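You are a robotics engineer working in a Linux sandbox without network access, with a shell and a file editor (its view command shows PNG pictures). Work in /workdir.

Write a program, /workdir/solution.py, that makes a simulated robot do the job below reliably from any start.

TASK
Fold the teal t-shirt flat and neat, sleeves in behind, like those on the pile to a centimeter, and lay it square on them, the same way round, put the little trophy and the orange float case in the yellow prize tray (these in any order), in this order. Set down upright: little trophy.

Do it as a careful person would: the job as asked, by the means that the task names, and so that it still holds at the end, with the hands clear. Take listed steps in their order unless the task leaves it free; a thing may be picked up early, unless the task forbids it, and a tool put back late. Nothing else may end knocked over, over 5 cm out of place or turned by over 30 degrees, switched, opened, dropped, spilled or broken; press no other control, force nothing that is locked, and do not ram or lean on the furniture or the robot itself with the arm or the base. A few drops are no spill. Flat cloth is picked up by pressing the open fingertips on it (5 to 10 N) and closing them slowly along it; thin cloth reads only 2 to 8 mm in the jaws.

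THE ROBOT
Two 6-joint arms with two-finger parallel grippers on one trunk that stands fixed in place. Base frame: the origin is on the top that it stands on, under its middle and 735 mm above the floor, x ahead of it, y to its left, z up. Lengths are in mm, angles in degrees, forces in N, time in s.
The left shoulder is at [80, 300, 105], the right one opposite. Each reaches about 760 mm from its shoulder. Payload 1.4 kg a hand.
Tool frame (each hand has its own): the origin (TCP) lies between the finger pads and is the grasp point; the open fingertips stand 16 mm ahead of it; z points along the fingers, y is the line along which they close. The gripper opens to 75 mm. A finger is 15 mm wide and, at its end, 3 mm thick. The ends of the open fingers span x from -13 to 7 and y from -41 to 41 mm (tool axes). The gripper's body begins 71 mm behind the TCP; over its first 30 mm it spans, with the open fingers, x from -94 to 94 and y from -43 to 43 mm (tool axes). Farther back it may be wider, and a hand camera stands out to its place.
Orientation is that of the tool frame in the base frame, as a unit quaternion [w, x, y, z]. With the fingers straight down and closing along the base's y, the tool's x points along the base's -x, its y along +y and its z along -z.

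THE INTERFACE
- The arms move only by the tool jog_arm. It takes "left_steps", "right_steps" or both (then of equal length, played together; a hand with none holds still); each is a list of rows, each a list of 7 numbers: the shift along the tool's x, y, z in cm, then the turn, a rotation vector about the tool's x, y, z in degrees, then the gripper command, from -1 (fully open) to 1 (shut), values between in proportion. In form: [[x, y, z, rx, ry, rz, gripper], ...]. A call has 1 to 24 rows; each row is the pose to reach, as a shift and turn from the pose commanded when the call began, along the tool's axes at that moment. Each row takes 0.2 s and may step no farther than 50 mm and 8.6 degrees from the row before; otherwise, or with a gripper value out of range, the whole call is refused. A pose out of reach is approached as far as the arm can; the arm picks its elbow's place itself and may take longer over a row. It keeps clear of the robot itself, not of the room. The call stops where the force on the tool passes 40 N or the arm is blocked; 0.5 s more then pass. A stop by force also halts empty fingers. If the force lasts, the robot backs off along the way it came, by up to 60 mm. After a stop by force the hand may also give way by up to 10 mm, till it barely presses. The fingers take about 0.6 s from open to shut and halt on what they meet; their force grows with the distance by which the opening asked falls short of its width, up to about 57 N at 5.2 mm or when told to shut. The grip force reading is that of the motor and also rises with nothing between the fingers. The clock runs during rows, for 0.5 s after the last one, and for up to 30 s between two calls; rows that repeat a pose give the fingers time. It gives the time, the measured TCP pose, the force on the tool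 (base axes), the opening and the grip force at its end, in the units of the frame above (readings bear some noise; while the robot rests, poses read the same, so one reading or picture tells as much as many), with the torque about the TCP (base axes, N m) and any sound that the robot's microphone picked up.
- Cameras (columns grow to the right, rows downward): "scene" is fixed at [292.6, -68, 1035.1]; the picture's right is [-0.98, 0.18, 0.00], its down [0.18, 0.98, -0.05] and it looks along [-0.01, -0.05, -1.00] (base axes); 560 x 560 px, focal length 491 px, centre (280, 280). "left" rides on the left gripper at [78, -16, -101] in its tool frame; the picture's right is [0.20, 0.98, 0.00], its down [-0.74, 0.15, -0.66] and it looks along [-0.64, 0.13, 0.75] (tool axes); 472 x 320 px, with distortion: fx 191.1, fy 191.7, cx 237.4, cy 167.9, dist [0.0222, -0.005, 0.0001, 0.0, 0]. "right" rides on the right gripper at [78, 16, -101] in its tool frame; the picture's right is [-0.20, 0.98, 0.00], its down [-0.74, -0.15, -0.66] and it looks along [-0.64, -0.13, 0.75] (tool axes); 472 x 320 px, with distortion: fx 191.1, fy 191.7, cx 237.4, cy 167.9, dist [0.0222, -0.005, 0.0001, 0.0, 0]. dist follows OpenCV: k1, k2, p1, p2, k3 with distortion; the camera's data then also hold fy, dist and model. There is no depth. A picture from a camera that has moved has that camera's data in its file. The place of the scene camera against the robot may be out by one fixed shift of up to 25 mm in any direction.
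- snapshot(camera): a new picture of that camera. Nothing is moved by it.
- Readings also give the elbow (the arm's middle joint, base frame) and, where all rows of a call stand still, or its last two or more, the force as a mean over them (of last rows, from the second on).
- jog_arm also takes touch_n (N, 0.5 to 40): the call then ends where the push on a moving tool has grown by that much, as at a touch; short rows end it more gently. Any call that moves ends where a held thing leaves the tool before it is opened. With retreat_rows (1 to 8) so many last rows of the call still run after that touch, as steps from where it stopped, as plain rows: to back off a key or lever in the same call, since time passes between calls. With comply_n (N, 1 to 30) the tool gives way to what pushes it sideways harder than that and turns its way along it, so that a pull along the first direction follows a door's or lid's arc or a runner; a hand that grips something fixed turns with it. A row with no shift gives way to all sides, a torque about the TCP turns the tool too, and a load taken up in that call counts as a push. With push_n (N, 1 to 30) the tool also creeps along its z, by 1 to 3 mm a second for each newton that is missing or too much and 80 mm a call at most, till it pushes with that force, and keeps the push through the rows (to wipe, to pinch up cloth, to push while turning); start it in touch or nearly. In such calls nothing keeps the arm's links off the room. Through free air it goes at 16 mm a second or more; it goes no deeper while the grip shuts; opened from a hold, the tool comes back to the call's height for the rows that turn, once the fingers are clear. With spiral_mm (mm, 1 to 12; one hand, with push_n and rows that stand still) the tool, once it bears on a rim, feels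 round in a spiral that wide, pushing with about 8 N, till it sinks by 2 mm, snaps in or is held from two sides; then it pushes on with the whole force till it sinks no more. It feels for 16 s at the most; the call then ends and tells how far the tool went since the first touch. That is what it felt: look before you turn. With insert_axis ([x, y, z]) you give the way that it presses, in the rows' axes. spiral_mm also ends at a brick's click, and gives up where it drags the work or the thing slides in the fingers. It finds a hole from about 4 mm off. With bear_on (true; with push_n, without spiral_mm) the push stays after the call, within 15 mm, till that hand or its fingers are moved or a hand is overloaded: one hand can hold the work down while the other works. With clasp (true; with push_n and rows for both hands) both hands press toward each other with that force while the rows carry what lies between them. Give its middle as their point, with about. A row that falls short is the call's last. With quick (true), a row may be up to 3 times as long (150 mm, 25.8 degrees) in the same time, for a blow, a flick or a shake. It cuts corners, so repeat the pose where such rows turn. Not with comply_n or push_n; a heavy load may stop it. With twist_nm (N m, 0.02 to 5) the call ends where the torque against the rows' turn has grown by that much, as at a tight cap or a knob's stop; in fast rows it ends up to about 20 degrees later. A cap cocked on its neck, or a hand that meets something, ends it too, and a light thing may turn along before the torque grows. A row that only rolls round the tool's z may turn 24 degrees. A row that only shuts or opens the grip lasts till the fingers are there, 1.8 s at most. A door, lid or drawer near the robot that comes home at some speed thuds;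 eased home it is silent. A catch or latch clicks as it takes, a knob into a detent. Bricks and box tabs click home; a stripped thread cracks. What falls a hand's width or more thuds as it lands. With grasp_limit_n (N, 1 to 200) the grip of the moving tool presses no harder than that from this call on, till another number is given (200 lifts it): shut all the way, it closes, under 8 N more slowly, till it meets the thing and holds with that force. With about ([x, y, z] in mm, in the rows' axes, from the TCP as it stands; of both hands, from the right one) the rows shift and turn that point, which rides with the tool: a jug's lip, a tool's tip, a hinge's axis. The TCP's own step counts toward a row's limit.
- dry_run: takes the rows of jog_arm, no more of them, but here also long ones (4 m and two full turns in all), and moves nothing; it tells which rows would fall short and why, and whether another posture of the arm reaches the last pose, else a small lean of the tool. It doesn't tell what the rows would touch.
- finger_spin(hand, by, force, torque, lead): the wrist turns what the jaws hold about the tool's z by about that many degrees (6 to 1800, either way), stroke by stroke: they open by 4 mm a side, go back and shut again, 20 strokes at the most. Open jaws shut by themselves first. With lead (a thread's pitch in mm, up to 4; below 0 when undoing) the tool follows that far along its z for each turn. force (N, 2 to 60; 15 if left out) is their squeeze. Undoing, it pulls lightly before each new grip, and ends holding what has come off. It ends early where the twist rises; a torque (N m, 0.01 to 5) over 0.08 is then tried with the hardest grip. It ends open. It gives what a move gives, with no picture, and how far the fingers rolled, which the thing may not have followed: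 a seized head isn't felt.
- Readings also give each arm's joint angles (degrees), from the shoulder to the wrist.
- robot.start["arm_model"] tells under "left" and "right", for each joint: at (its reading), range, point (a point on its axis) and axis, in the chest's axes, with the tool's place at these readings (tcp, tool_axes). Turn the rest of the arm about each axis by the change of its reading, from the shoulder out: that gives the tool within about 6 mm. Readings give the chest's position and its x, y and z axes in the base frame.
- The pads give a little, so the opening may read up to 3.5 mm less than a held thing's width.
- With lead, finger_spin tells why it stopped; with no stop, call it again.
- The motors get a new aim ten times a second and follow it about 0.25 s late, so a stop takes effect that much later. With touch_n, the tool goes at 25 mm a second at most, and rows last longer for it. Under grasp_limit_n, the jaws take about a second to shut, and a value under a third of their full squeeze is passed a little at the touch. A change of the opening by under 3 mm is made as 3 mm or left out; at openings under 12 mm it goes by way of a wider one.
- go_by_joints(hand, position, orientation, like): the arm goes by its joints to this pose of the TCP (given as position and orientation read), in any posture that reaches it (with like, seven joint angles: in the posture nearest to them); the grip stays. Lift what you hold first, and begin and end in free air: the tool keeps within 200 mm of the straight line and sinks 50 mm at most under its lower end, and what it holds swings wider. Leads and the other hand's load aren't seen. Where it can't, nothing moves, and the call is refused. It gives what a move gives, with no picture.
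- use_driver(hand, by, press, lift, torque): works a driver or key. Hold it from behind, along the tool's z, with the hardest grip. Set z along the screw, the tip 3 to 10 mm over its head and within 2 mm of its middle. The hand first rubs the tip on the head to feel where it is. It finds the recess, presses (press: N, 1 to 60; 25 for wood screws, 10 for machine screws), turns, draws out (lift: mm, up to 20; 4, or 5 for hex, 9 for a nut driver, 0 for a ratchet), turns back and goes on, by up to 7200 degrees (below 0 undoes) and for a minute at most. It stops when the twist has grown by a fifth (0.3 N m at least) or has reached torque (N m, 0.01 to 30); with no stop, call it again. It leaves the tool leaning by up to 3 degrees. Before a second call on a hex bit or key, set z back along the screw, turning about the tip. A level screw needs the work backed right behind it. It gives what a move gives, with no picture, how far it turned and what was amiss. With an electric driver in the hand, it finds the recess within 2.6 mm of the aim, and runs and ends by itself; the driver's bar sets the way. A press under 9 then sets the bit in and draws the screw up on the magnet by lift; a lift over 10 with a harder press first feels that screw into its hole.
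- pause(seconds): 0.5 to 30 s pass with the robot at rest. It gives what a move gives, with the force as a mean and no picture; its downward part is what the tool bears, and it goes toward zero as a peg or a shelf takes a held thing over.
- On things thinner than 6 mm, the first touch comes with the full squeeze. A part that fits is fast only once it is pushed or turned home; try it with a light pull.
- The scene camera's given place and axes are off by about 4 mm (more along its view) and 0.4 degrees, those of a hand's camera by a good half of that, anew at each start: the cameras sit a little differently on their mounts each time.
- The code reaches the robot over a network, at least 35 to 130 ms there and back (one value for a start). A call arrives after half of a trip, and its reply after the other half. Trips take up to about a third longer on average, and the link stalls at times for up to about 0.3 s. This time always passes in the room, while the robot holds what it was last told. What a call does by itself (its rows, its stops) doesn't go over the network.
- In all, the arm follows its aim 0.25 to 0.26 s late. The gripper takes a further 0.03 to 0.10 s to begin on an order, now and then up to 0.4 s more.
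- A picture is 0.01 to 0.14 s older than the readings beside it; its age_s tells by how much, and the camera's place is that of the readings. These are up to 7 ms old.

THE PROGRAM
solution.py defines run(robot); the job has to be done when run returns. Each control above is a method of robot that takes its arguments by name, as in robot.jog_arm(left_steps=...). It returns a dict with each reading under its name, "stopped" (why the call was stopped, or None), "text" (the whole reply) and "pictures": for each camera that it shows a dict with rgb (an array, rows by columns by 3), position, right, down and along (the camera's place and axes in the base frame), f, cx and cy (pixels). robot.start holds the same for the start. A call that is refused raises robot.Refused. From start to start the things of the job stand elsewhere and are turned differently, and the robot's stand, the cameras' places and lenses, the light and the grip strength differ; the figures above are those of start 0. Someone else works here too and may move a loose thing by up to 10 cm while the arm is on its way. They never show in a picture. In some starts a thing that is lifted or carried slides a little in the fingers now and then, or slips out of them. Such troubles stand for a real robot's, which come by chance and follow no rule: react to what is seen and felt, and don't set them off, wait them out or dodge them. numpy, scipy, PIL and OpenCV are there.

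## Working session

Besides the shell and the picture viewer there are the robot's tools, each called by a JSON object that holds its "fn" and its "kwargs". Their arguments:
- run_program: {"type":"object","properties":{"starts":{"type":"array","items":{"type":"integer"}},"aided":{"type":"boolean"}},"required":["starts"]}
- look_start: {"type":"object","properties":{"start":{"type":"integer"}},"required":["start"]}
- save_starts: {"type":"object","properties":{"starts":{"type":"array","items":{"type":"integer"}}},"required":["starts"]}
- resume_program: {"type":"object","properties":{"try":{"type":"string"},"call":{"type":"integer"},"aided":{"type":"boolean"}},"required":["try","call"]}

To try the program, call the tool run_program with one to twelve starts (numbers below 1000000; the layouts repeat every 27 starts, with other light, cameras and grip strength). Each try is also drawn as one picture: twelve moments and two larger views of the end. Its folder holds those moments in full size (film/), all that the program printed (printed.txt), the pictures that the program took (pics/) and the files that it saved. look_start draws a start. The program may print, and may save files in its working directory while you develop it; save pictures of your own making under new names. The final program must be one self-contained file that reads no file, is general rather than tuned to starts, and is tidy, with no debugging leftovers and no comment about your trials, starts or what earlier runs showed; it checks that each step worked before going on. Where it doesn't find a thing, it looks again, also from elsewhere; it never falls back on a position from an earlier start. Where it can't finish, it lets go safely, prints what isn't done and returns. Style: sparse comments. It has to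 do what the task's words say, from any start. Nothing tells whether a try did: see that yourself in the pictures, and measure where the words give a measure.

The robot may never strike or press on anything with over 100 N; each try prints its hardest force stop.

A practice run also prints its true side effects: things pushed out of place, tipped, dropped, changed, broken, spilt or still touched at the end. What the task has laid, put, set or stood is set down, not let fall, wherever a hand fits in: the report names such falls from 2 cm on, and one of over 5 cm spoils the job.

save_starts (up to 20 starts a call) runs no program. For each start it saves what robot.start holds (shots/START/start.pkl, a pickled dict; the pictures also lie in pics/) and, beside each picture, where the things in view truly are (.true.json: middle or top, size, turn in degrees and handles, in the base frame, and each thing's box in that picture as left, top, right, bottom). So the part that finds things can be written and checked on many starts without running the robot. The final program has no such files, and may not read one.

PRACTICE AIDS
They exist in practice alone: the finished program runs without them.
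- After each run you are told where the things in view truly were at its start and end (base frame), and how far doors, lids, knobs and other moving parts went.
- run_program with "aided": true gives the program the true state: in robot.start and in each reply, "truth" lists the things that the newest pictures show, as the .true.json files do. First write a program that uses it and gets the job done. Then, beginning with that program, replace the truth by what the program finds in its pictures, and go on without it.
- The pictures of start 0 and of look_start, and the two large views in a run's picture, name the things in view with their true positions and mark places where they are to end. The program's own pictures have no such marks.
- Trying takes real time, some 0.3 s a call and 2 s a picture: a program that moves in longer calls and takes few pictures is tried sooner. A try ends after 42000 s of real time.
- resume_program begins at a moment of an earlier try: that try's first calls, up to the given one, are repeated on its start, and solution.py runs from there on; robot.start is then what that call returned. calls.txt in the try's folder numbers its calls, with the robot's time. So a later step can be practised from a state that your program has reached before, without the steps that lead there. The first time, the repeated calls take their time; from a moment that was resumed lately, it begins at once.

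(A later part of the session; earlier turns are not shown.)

View /workdir/runs/002_start1/pics/000_scene.png

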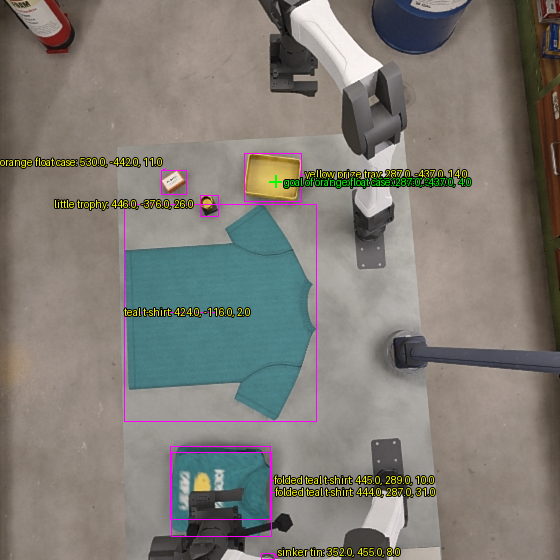

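```bash
cd /workdir; mkdir -p dev; cat > dev/mont.py <<'E'
import pickle, json, numpy as np, cv2
ims=[]
for s in range(27):
    st=pickle.load(open(f'shots/{s}/start.pkl','rb'))
    im=st['pictures']['scene']['rgb'][:,:,::-1].copy()
    cv2.putText(im,str(s),(5,25),0,0.9,(0,0,255),2)
    ims.append(im)
for k in range(3):
    g=np.vstack([np.hstack(ims[k*9+r*3:k*9+r*3+3]) for r in range(3)])
    cv2.imwrite(f'dev/m{k}.png',g)
for s in range(40):
    th={}
    for c in ['scene','left','right']:
        for t in json.load(open(f'shots/{s}/pics/000_{c}.true.json'))['things']:
            th[(t['name'],str(t.get('centre')))]=t
    st=pickle.load(open(f'shots/{s}/start.pkl','rb'))
    print('---',s,st['pictures']['scene']['position'],st['pictures']['scene']['f'],st['left_position'],st['right_position'])
    if s>=27 and s>30: continue
    for t in th.values():
        n=t['name']
        if n=='teal t-shirt' or 'own_corners' in t: print('  ',n,t['centre'],t['own_corners'],t['neck'])
        elif any(w in n for w in ['folded','trophy','float','prize']): print('  ',n,t['centre'],t['size'],t['yaw'])
    print('   others:',sorted(set(t['name'] for t in th.values() if not any(w in t['name'] for w in ['shirt','trophy','float','prize','flat box']))))
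E
python3 dev/mont.py
```

```text
--- 0 [ 292.6  -68.  1035.1] 490.9 [398.8, 296.9, 112.4] [197.2, -523.3, 118.6]
   teal t-shirt [355.0, 32.0, 2.0] [[582.0, 204.0, 2.0], [590.0, -129.0, 2.0], [246.0, -223.0, 3.0], [234.0, 281.0, 3.0]] [152.0, 27.0, 2.0]
   little trophy [573.0, -215.0, 26.0] [34.0, 34.0, 52.0] 122.0
   orange float case [505.0, -306.0, 11.0] [50.0, 34.0, 22.0] 144.0
   folded teal t-shirt [414.0, 431.0, 31.0] [189.0, 229.0, 21.0] 97.0
   folded teal t-shirt [414.0, 424.0, 10.0] [189.0, 229.0, 21.0] 94.0
   yellow prize tray [319.0, -295.0, 14.0] [100.0, 130.0, 28.0] 68.0
   others: ['derby tray', 'jig case', 'spoon case']
--- 1 [ 289.8  -84.8 1085.1] 445.8 [392.5, 296.2, 114.1] [188.6, -629.9, 117.3]
   teal t-shirt [424.0, -116.0, 2.0] [[654.0, 52.0, 2.0], [657.0, -281.0, 2.0], [311.0, -369.0, 3.0], [307.0, 135.0, 3.0]] [221.0, -117.0, 2.0]
   little trophy [446.0, -376.0, 26.0] [34.0, 34.0, 52.0] 111.0
   orange float case [530.0, -442.0, 11.0] [50.0, 34.0, 22.0] -148.0
   folded teal t-shirt [444.0, 287.0, 31.0] [189.0, 229.0, 21.0] 84.0
   folded teal t-shirt [445.0, 289.0, 10.0] [189.0, 229.0, 21.0] 82.0
   yellow prize tray [287.0, -437.0, 14.0] [100.0, 130.0, 28.0] 79.0
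   others: ['derby tray', 'jig case', 'sinker tin', 'spoon case']
--- 2 [526.9 164.8 951.1] 601.1 [397.2, 296.1, 112.7] [399.4, -297.0, 118.9]
   teal t-shirt [380.0, -17.0, 2.0] [[616.0, 144.0, 2.0], [607.0, -189.0, 2.0], [258.0, -266.0, 3.0], [272.0, 238.0, 3.0]] [177.0, -12.0, 2.0]
   little trophy [511.0, -269.0, 26.0] [34.0, 34.0, 52.0] -44.0
   orange float case [493.0, -370.0, 11.0] [50.0, 34.0, 22.0] -48.0
   yellow prize tray [361.0, -326.0, 14.0] [100.0, 130.0, 28.0] 91.0
   folded teal t-shirt [340.0, 391.0, 31.0] [189.0, 229.0, 21.0] 106.0
   folded teal t-shirt [341.0, 382.0, 10.0] [189.0, 229.0, 21.0] 103.0
   others: ['derby tray', 'jig case', 'spoon case']
--- 3 [ 120.8 -138.5 1069.8] 494.6 [397.7, 295.8, 112.0] [187.6, -630.1, 117.6]
   teal t-shirt [356.0, -110.0, 2.0] [[587.0, 57.0, 2.0], [587.0, -276.0, 2.0], [241.0, -362.0, 3.0], [241.0, 142.0, 3.0]] [153.0, -110.0, 2.0]
   little trophy [447.0, -472.0, 26.0] [34.0, 34.0, 52.0] -104.0
   orange float case [411.0, -371.0, 11.0] [50.0, 34.0, 22.0] 102.0
   folded teal t-shirt [328.0, 306.0, 31.0] [189.0, 229.0, 21.0] 96.0
   folded teal t-shirt [328.0, 299.0, 10.0] [189.0, 229.0, 21.0] 94.0
   yellow prize tray [283.0, -436.0, 14.0] [100.0, 130.0, 28.0] 79.0
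   others: ['derby tray', 'jig case', 'sinker tin', 'spoon case']
--- 4 [ 160.8 -417.2  971.2] 633.5 [398.5, 296.2, 112.3] [172.8, -535.1, 118.9]
   teal t-shirt [385.0, -16.0, 2.0] [[613.0, 155.0, 2.0], [620.0, -178.0, 2.0], [277.0, -270.0, 5.0], [265.0, 234.0, 3.0]] [182.0, -20.0, 2.0]
   little trophy [447.0, -241.0, 26.0] [34.0, 34.0, 52.0] 66.0
   orange float case [494.0, -390.0, 11.0] [50.0, 34.0, 22.0] 125.0
   folded teal t-shirt [464.0, 398.0, 31.0] [189.0, 229.0, 21.0] 94.0
   folded teal t-shirt [463.0, 393.0, 10.0] [189.0, 229.0, 21.0] 91.0
   yellow prize tray [326.0, -326.0, 14.0] [100.0, 130.0, 28.0] 91.0
   others: ['derby tray', 'jig case', 'sinker tin', 'spoon case']
--- 5 [ 438.1  -78.5 1059. ] 576.0 [396.6, 296.5, 109.9] [189.1, -626.9, 115.5]
   teal t-shirt [306.0, -60.0, 2.0] [[537.0, 107.0, 2.0], [537.0, -226.0, 2.0], [191.0, -312.0, 3.0], [191.0, 192.0, 3.0]] [103.0, -60.0, 2.0]
   little trophy [477.0, -285.0, 26.0] [34.0, 34.0, 52.0] 128.0
   orange float case [490.0, -402.0, 11.0] [50.0, 34.0, 22.0] 153.0
   folded teal t-shirt [336.0, 343.0, 31.0] [189.0, 229.0, 21.0] 83.0
   folded teal t-shirt [337.0, 345.0, 10.0] [189.0, 229.0, 21.0] 80.0
   yellow prize tray [223.0, -402.0, 14.0] [100.0, 130.0, 28.0] 106.0
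   others: ['derby tray', 'jig case', 'spoon case']
--- 6 [ 287.3 -265.  1086.6] 618.0 [397.3, 296.1, 112.4] [187.8, -629.7, 118.1]
   teal t-shirt [356.0, -110.0, 2.0] [[587.0, 57.0, 2.0], [587.0, -276.0, 2.0], [241.0, -362.0, 3.0], [241.0, 142.0, 3.0]] [153.0, -110.0, 2.0]
   little trophy [559.0, -314.0, 26.0] [34.0, 34.0, 52.0] -123.0
   orange float case [453.0, -336.0, 11.0] [50.0, 34.0, 22.0] -160.0
   folded teal t-shirt [430.0, 260.0, 31.0] [189.0, 229.0, 21.0] 88.0
   folded teal t-shirt [432.0, 259.0, 10.0] [189.0, 229.0, 21.0] 85.0
   yellow prize tray [349.0, -459.0, 14.0] [100.0, 130.0, 28.0] 40.0
   others: ['derby tray', 'jig case', 'sinker tin', 'spoon case']
--- 7 [ 355.5  -90.5 1087.7] 487.7 [398.2, 296.8, 112.0] [188.6, -628.3, 117.6]
   teal t-shirt [406.0, -60.0, 2.0] [[637.0, 107.0, 2.0], [637.0, -226.0, 2.0], [291.0, -312.0, 3.0], [291.0, 192.0, 3.0]] [203.0, -60.0, 2.0]
   little trophy [521.0, -291.0, 26.0] [34.0, 34.0, 52.0] 59.0
   orange float case [518.0, -419.0, 11.0] [50.0, 34.0, 22.0] 113.0
   folded teal t-shirt [482.0, 328.0, 31.0] [189.0, 229.0, 21.0] 68.0
   folded teal t-shirt [484.0, 319.0, 10.0] [189.0, 229.0, 21.0] 65.0
   yellow prize tray [376.0, -390.0, 14.0] [100.0, 130.0, 28.0] 80.0
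   others: ['derby tray', 'jig case', 'sinker tin', 'spoon case']
--- 8 [ 334.1 -274.6 1090.5] 637.3 [397.8, 296.4, 112.3] [188.7, -629.8, 117.1]
   teal t-shirt [362.0, -67.0, 2.0] [[593.0, 100.0, 2.0], [594.0, -233.0, 2.0], [249.0, -319.0, 2.0], [247.0, 185.0, 3.0]] [159.0, -67.0, 2.0]
   little trophy [452.0, -261.0, 26.0] [34.0, 34.0, 52.0] 55.0
   orange float case [553.0, -437.0, 11.0] [50.0, 34.0, 22.0] -86.0
   folded teal t-shirt [432.0, 340.0, 31.0] [189.0, 229.0, 21.0] 84.0
   folded teal t-shirt [434.0, 342.0, 10.0] [189.0, 229.0, 21.0] 82.0
   yellow prize tray [329.0, -391.0, 14.0] [100.0, 130.0, 28.0] 82.0
   others: ['derby tray', 'jig case', 'sinker tin', 'spoon case']
--- 9 [ 11.9 -52.3 976.4] 658.9 [398.2, 296.7, 112.5] [197.1, -525.0, 119.0]
   teal t-shirt [373.0, 33.0, 2.0] [[604.0, 200.0, 2.0], [605.0, -133.0, 2.0], [259.0, -220.0, 3.0], [257.0, 285.0, 3.0]] [170.0, 32.0, 2.0]
   little trophy [473.0, -248.0, 26.0] [34.0, 34.0, 52.0] 82.0
   orange float case [562.0, -311.0, 11.0] [50.0, 34.0, 22.0] 149.0
   folded teal t-shirt [442.0, 454.0, 31.0] [189.0, 229.0, 21.0] 97.0
   folded teal t-shirt [442.0, 446.0, 10.0] [189.0, 229.0, 21.0] 95.0
   yellow prize tray [273.0, -283.0, 14.0] [100.0, 130.0, 28.0] 84.0
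   others: ['derby tray', 'jig case', 'spoon case']
--- 10 [ 720.9  213.4 1250.3] 769.3 [398.4, 297.0, 111.9] [398.2, -296.9, 118.9]
   teal t-shirt [347.0, -18.0, 2.0] [[576.0, 152.0, 2.0], [581.0, -181.0, 2.0], [236.0, -272.0, 3.0], [229.0, 233.0, 3.0]] [144.0, -21.0, 2.0]
   little trophy [541.0, -260.0, 26.0] [34.0, 34.0, 52.0] 75.0
   orange float case [484.0, -341.0, 11.0] [50.0, 34.0, 22.0] -83.0
   folded teal t-shirt [346.0, 392.0, 31.0] [189.0, 229.0, 21.0] 97.0
   folded teal t-shirt [346.0, 385.0, 10.0] [189.0, 229.0, 21.0] 94.0
   yellow prize tray [319.0, -345.0, 14.0] [100.0, 130.0, 28.0] 103.0
   others: ['derby tray', 'jig case', 'spoon case']
--- 11 [359.6 180.7 960.9] 742.3 [396.7, 296.5, 111.6] [399.0, -296.7, 118.0]
   teal t-shirt [338.0, -19.0, 2.0] [[568.0, 149.0, 2.0], [571.0, -184.0, 2.0], [226.0, -272.0, 3.0], [221.0, 232.0, 3.0]] [135.0, -21.0, 2.0]
   little trophy [404.0, -265.0, 26.0] [34.0, 34.0, 52.0] 91.0
   orange float case [528.0, -273.0, 11.0] [50.0, 34.0, 22.0] -147.0
   folded teal t-shirt [409.0, 376.0, 31.0] [189.0, 229.0, 21.0] 77.0
   folded teal t-shirt [411.0, 375.0, 10.0] [189.0, 229.0, 21.0] 74.0
   yellow prize tray [329.0, -350.0, 14.0] [100.0, 130.0, 28.0] 88.0
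   others: ['derby tray', 'jig case', 'spoon case']
--- 12 [ 467.7 -115.9 1073.4] 585.9 [396.6, 296.3, 112.3] [188.4, -629.7, 117.9]
   teal t-shirt [344.0, -117.0, 2.0] [[572.0, 54.0, 2.0], [579.0, -279.0, 2.0], [234.0, -372.0, 3.0], [224.0, 133.0, 3.0]] [141.0, -121.0, 2.0]
   little trophy [511.0, -324.0, 26.0] [34.0, 34.0, 52.0] -59.0
   orange float case [525.0, -456.0, 11.0] [50.0, 34.0, 22.0] 95.0
   folded teal t-shirt [352.0, 287.0, 31.0] [189.0, 229.0, 21.0] 96.0
   folded teal t-shirt [352.0, 280.0, 10.0] [189.0, 229.0, 21.0] 94.0
   yellow prize tray [312.0, -472.0, 14.0] [100.0, 130.0, 28.0] 95.0
   others: ['derby tray', 'jig case', 'sinker tin', 'spoon case']
--- 13 [ 192.    -9.3 1065.1] 566.8 [399.0, 296.1, 112.5] [186.8, -631.1, 118.9]
   teal t-shirt [353.0, -114.0, 2.0] [[583.0, 54.0, 2.0], [586.0, -278.0, 2.0], [240.0, -367.0, 3.0], [236.0, 137.0, 3.0]] [150.0, -116.0, 2.0]
   little trophy [445.0, -415.0, 26.0] [34.0, 34.0, 52.0] 154.0
   orange float case [520.0, -470.0, 11.0] [50.0, 34.0, 22.0] -55.0
   folded teal t-shirt [383.0, 281.0, 31.0] [189.0, 229.0, 21.0] 84.0
   folded teal t-shirt [385.0, 283.0, 10.0] [189.0, 229.0, 21.0] 82.0
   yellow prize tray [265.0, -459.0, 14.0] [100.0, 130.0, 28.0] 89.0
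   others: ['derby tray', 'jig case', 'sinker tin', 'spoon case']
--- 14 [ 329.6 -116.4 1072. ] 492.2 [397.1, 296.1, 104.2] [186.7, -629.4, 123.5]
   teal t-shirt [382.0, -64.0, 2.0] [[615.0, 101.0, 2.0], [612.0, -232.0, 2.0], [265.0, -315.0, 3.0], [269.0, 189.0, 3.0]] [179.0, -62.0, 2.0]
   little trophy [369.0, -313.0, 26.0] [34.0, 34.0, 52.0] -45.0
   orange float case [508.0, -315.0, 11.0] [50.0, 34.0, 22.0] -89.0
   folded teal t-shirt [345.0, 338.0, 31.0] [189.0, 229.0, 21.0] 94.0
   folded teal t-shirt [344.0, 333.0, 10.0] [189.0, 229.0, 21.0] 92.0
   yellow prize tray [239.0, -419.0, 14.0] [100.0, 130.0, 28.0] 85.0
   others: ['derby tray', 'jig case', 'sinker tin', 'spoon case']
--- 15 [ 231.2   -4.6 1071.7] 459.6 [396.4, 296.1, 112.4] [187.8, -630.1, 118.2]
   teal t-shirt [314.0, -121.0, 2.0] [[545.0, 46.0, 2.0], [546.0, -287.0, 2.0], [200.0, -373.0, 4.0], [199.0, 131.0, 3.0]] [111.0, -121.0, 2.0]
   little trophy [478.0, -362.0, 26.0] [34.0, 34.0, 52.0] 72.0
   orange float case [377.0, -485.0, 11.0] [50.0, 34.0, 22.0] -107.0
   folded teal t-shirt [396.0, 266.0, 31.0] [189.0, 229.0, 21.0] 106.0
   folded teal t-shirt [397.0, 258.0, 10.0] [189.0, 229.0, 21.0] 104.0
   yellow prize tray [196.0, -431.0, 14.0] [100.0, 130.0, 28.0] 87.0
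   others: ['derby tray', 'jig case', 'spoon case']
--- 16 [480.8  38.9 998.5] 672.9 [396.0, 296.0, 114.9] [400.3, -296.7, 116.7]
   teal t-shirt [356.0, -60.0, 2.0] [[587.0, 107.0, 2.0], [587.0, -226.0, 2.0], [241.0, -312.0, 3.0], [241.0, 192.0, 3.0]] [153.0, -60.0, 2.0]
   little trophy [422.0, -282.0, 26.0] [34.0, 34.0, 52.0] 106.0
   orange float case [503.0, -276.0, 11.0] [50.0, 34.0, 22.0] 30.0
   folded teal t-shirt [287.0, 323.0, 31.0] [189.0, 229.0, 21.0] 89.0
   folded teal t-shirt [289.0, 322.0, 10.0] [189.0, 229.0, 21.0] 86.0
   yellow prize tray [270.0, -409.0, 14.0] [100.0, 130.0, 28.0] 95.0
   others: ['derby tray', 'jig case', 'sinker tin', 'spoon case']
--- 17 [111.1 146.8 949.3] 582.3 [394.1, 296.4, 114.8] [398.8, -295.8, 117.0]
   teal t-shirt [293.0, 34.0, 2.0] [[524.0, 201.0, 2.0], [524.0, -132.0, 2.0], [178.0, -218.0, 3.0], [178.0, 286.0, 3.0]] [90.0, 34.0, 2.0]
   little trophy [392.0, -277.0, 26.0] [34.0, 34.0, 52.0] 141.0
   orange float case [493.0, -213.0, 11.0] [50.0, 34.0, 22.0] 75.0
   folded teal t-shirt [398.0, 437.0, 31.0] [189.0, 229.0, 21.0] 100.0
   folded teal t-shirt [399.0, 427.0, 10.0] [189.0, 229.0, 21.0] 98.0
   yellow prize tray [230.0, -303.0, 14.0] [100.0, 130.0, 28.0] 98.0
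   others: ['derby tray', 'jig case']
--- 18 [ 634.7 -125.6 1011.9] 592.4 [398.2, 296.8, 112.0] [188.7, -630.0, 117.1]
   teal t-shirt [306.0, -60.0, 2.0] [[537.0, 107.0, 2.0], [537.0, -226.0, 2.0], [191.0, -312.0, 3.0], [191.0, 192.0, 3.0]] [103.0, -60.0, 2.0]
   little trophy [436.0, -314.0, 26.0] [34.0, 34.0, 52.0] -127.0
   orange float case [496.0, -420.0, 11.0] [50.0, 34.0, 22.0] 12.0
   folded teal t-shirt [322.0, 330.0, 31.0] [189.0, 229.0, 21.0] 101.0
   folded teal t-shirt [322.0, 321.0, 10.0] [189.0, 229.0, 21.0] 98.0
   yellow prize tray [242.0, -403.0, 14.0] [100.0, 130.0, 28.0] 106.0
   others: ['derby tray', 'jig case', 'spoon case']
--- 19 [329.4 185.3 954.9] 734.4 [397.1, 296.2, 118.7] [398.9, -296.1, 119.0]
   teal t-shirt [406.0, 40.0, 2.0] [[637.0, 207.0, 2.0], [637.0, -126.0, 2.0], [291.0, -212.0, 3.0], [291.0, 292.0, 3.0]] [203.0, 40.0, 2.0]
   little trophy [418.0, -235.0, 26.0] [34.0, 34.0, 52.0] -44.0
   orange float case [537.0, -214.0, 11.0] [50.0, 34.0, 22.0] 116.0
   yellow prize tray [295.0, -324.0, 14.0] [100.0, 130.0, 28.0] 88.0
   folded teal t-shirt [418.0, 436.0, 31.0] [189.0, 229.0, 21.0] 88.0
   folded teal t-shirt [420.0, 435.0, 10.0] [189.0, 229.0, 21.0] 86.0
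   others: ['derby tray', 'jig case', 'spoon case']
--- 20 [273.5 181.3 945.4] 506.7 [398.5, 296.3, 112.3] [398.7, -296.6, 119.0]
   teal t-shirt [369.0, 33.0, 2.0] [[597.0, 205.0, 2.0], [604.0, -128.0, 2.0], [260.0, -222.0, 3.0], [248.0, 283.0, 3.0]] [166.0, 28.0, 2.0]
   little trophy [464.0, -251.0, 26.0] [34.0, 34.0, 52.0] 54.0
   orange float case [537.0, -281.0, 11.0] [50.0, 34.0, 22.0] -127.0
   yellow prize tray [350.0, -281.0, 14.0] [100.0, 130.0, 28.0] 88.0
   folded teal t-shirt [514.0, 445.0, 31.0] [189.0, 229.0, 21.0] 88.0
   folded teal t-shirt [515.0, 444.0, 10.0] [189.0, 229.0, 21.0] 85.0
   others: ['derby tray', 'jig case', 'spoon case']
--- 21 [115.3 -26.7 973. ] 643.8 [397.8, 296.6, 112.0] [398.8, -296.7, 118.8]
   teal t-shirt [356.0, 40.0, 2.0] [[587.0, 207.0, 2.0], [587.0, -126.0, 2.0], [241.0, -212.0, 3.0], [241.0, 292.0, 3.0]] [153.0, 40.0, 2.0]
   little trophy [449.0, -319.0, 26.0] [34.0, 34.0, 52.0] 80.0
   orange float case [452.0, -225.0, 11.0] [50.0, 34.0, 22.0] 92.0
   folded teal t-shirt [431.0, 411.0, 31.0] [189.0, 229.0, 21.0] 106.0
   folded teal t-shirt [433.0, 402.0, 10.0] [189.0, 229.0, 21.0] 103.0
   yellow prize tray [274.0, -295.0, 14.0] [100.0, 130.0, 28.0] 70.0
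   others: ['derby tray', 'jig case', 'spoon case']
--- 22 [  47.5   19.2 1023.8] 588.1 [397.9, 296.1, 112.2] [187.9, -629.4, 118.0]
   teal t-shirt [356.0, -60.0, 2.0] [[587.0, 107.0, 2.0], [587.0, -226.0, 2.0], [241.0, -312.0, 3.0], [241.0, 192.0, 3.0]] [153.0, -60.0, 2.0]
   little trophy [410.0, -284.0, 26.0] [34.0, 34.0, 52.0] -33.0
   orange float case [563.0, -421.0, 11.0] [50.0, 34.0, 22.0] -57.0
   folded teal t-shirt [429.0, 322.0, 31.0] [189.0, 229.0, 21.0] 96.0
   folded teal t-shirt [429.0, 315.0, 10.0] [189.0, 229.0, 21.0] 93.0
   yellow prize tray [340.0, -401.0, 14.0] [100.0, 130.0, 28.0] 94.0
   others: ['derby tray', 'jig case', 'sinker tin', 'spoon case']
--- 23 [307.7 223.5 962.6] 752.3 [393.2, 296.4, 106.7] [400.4, -296.9, 116.1]
   teal t-shirt [306.0, -10.0, 2.0] [[537.0, 157.0, 2.0], [537.0, -176.0, 2.0], [191.0, -262.0, 3.0], [191.0, 242.0, 3.0]] [103.0, -10.0, 2.0]
   little trophy [444.0, -355.0, 26.0] [34.0, 34.0, 52.0] 144.0
   orange float case [529.0, -338.0, 11.0] [50.0, 34.0, 22.0] -40.0
   folded teal t-shirt [378.0, 389.0, 31.0] [189.0, 229.0, 21.0] 107.0
   folded teal t-shirt [379.0, 382.0, 10.0] [189.0, 229.0, 21.0] 104.0
   yellow prize tray [270.0, -369.0, 14.0] [100.0, 130.0, 28.0] 97.0
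   others: ['derby tray', 'jig case', 'spoon case']
--- 24 [580.1  84.1 949.1] 564.4 [393.6, 295.7, 112.8] [398.7, -296.6, 118.2]
   teal t-shirt [345.0, -10.0, 2.0] [[576.0, 157.0, 2.0], [576.0, -176.0, 2.0], [230.0, -262.0, 3.0], [230.0, 242.0, 3.0]] [142.0, -10.0, 2.0]
   little trophy [467.0, -254.0, 26.0] [34.0, 34.0, 52.0] 14.0
   orange float case [482.0, -381.0, 11.0] [50.0, 34.0, 22.0] 121.0
   folded teal t-shirt [367.0, 381.0, 31.0] [189.0, 229.0, 21.0] 89.0
   folded teal t-shirt [368.0, 379.0, 10.0] [189.0, 229.0, 21.0] 86.0
   yellow prize tray [292.0, -375.0, 14.0] [100.0, 130.0, 28.0] 90.0
   others: ['derby tray', 'jig case', 'spoon case']
--- 25 [485.5 106.  988.8] 612.4 [398.2, 296.3, 105.8] [398.8, -297.0, 130.2]
   teal t-shirt [306.0, -60.0, 2.0] [[537.0, 107.0, 2.0], [537.0, -226.0, 2.0], [191.0, -312.0, 3.0], [191.0, 192.0, 3.0]] [103.0, -60.0, 2.0]
   little trophy [387.0, -324.0, 26.0] [34.0, 34.0, 52.0] 96.0
   orange float case [515.0, -294.0, 11.0] [50.0, 34.0, 22.0] 125.0
   folded teal t-shirt [286.0, 328.0, 31.0] [189.0, 229.0, 21.0] 99.0
   folded teal t-shirt [286.0, 320.0, 10.0] [189.0, 229.0, 21.0] 96.0
   yellow prize tray [233.0, -408.0, 14.0] [100.0, 130.0, 28.0] 84.0
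   others: ['derby tray', 'jig case', 'spoon case']
--- 26 [142.6 183.5 960.3] 641.1 [396.8, 296.4, 112.2] [398.7, -296.5, 118.7]
   teal t-shirt [335.0, -17.0, 2.0] [[567.0, 149.0, 2.0], [566.0, -184.0, 2.0], [220.0, -269.0, 3.0], [221.0, 236.0, 3.0]] [132.0, -17.0, 2.0]
   little trophy [398.0, -285.0, 26.0] [34.0, 34.0, 52.0] 104.0
   orange float case [523.0, -210.0, 11.0] [50.0, 34.0, 22.0] 91.0
   folded teal t-shirt [430.0, 357.0, 31.0] [189.0, 229.0, 21.0] 107.0
   folded teal t-shirt [431.0, 349.0, 10.0] [189.0, 229.0, 21.0] 104.0
   yellow prize tray [224.0, -353.0, 14.0] [100.0, 130.0, 28.0] 90.0
   others: ['derby tray', 'jig case', 'spoon case']
--- 27 [ 253.7   47.7 1018.2] 576.4 [398.8, 296.8, 112.6] [197.5, -523.6, 118.7]
   teal t-shirt [355.0, 32.0, 2.0] [[582.0, 204.0, 2.0], [590.0, -129.0, 2.0], [246.0, -223.0, 3.0], [234.0, 281.0, 3.0]] [152.0, 27.0, 2.0]
   little trophy [573.0, -215.0, 26.0] [34.0, 34.0, 52.0] 122.0
   orange float case [505.0, -306.0, 11.0] [50.0, 34.0, 22.0] 144.0
   folded teal t-shirt [414.0, 431.0, 31.0] [189.0, 229.0, 21.0] 97.0
   folded teal t-shirt [414.0, 424.0, 10.0] [189.0, 229.0, 21.0] 94.0
   yellow prize tray [319.0, -295.0, 14.0] [100.0, 130.0, 28.0] 68.0
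   others: ['derby tray', 'jig case', 'spoon case']
--- 28 [ 220.6 -332.  1068.7] 626.4 [392.2, 296.3, 114.0] [188.6, -630.3, 117.3]
   teal t-shirt [424.0, -116.0, 2.0] [[654.0, 52.0, 2.0], [657.0, -281.0, 2.0], [311.0, -369.0, 3.0], [307.0, 135.0, 3.0]] [221.0, -117.0, 2.0]
   little trophy [446.0, -376.0, 26.0] [34.0, 34.0, 52.0] 111.0
   orange float case [530.0, -442.0, 11.0] [50.0, 34.0, 22.0] -148.0
   folded teal t-shirt [444.0, 287.0, 31.0] [189.0, 229.0, 21.0] 84.0
   folded teal t-shirt [445.0, 289.0, 10.0] [189.0, 229.0, 21.0] 82.0
   yellow prize tray [287.0, -437.0, 14.0] [100.0, 130.0, 28.0] 79.0
   others: ['derby tray', 'jig case', 'sinker tin', 'spoon case']
--- 29 [534.4  83.3 967.6] 573.1 [397.2, 295.8, 112.7] [399.3, -296.7, 118.8]
   teal t-shirt [380.0, -17.0, 2.0] [[616.0, 144.0, 2.0], [607.0, -189.0, 2.0], [258.0, -266.0, 3.0], [272.0, 238.0, 3.0]] [177.0, -12.0, 2.0]
   little trophy [511.0, -269.0, 26.0] [34.0, 34.0, 52.0] -44.0
   orange float case [493.0, -370.0, 11.0] [50.0, 34.0, 22.0] -48.0
   yellow prize tray [361.0, -326.0, 14.0] [100.0, 130.0, 28.0] 91.0
   folded teal t-shirt [340.0, 391.0, 31.0] [189.0, 229.0, 21.0] 106.0
   folded teal t-shirt [341.0, 382.0, 10.0] [189.0, 229.0, 21.0] 103.0
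   others: ['derby tray', 'jig case', 'spoon case']
--- 30 [ 409.7 -101.9 1073. ] 629.9 [398.0, 295.9, 112.1] [187.7, -630.5, 117.6]
   teal t-shirt [356.0, -110.0, 2.0] [[587.0, 57.0, 2.0], [587.0, -276.0, 2.0], [241.0, -362.0, 3.0], [241.0, 142.0, 3.0]] [153.0, -110.0, 2.0]
   little trophy [447.0, -472.0, 26.0] [34.0, 34.0, 52.0] -104.0
   orange float case [411.0, -371.0, 11.0] [50.0, 34.0, 22.0] 102.0
   folded teal t-shirt [328.0, 306.0, 31.0] [189.0, 229.0, 21.0] 96.0
   folded teal t-shirt [328.0, 299.0, 10.0] [189.0, 229.0, 21.0] 94.0
   yellow prize tray [283.0, -436.0, 14.0] [100.0, 130.0, 28.0] 79.0
   others: ['derby tray', 'jig case', 'sinker tin', 'spoon case']
--- 31 [ 412.   -30.9 1029.5] 512.9 [398.7, 296.4, 112.4] [172.7, -535.2, 118.9]
--- 32 [  40.7  112.3 1005.4] 564.4 [396.5, 296.5, 110.1] [188.9, -626.5, 115.3]
--- 33 [ 212.9 -300.2 1072.7] 675.1 [397.0, 296.2, 112.2] [187.8, -629.8, 118.3]
--- 34 [ 100.1 -307.9 1043. ] 613.0 [398.3, 296.7, 112.1] [188.7, -628.3, 117.8]
--- 35 [  72.  -210.1 1054.4] 537.6 [397.7, 296.6, 112.2] [189.1, -630.0, 117.3]
--- 36 [ 199.9   -7.1 1019.8] 563.6 [398.3, 296.5, 112.5] [197.1, -524.8, 118.7]
--- 37 [178.3  52.7 979.5] 593.4 [398.7, 297.0, 111.9] [398.2, -296.6, 118.8]
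--- 38 [345.5 183.9 960.4] 769.3 [396.7, 296.4, 111.4] [398.7, -296.7, 117.9]
--- 39 [ 536.3 -297.9 1051.1] 611.3 [396.6, 296.5, 112.4] [188.3, -629.4, 118.1]
```

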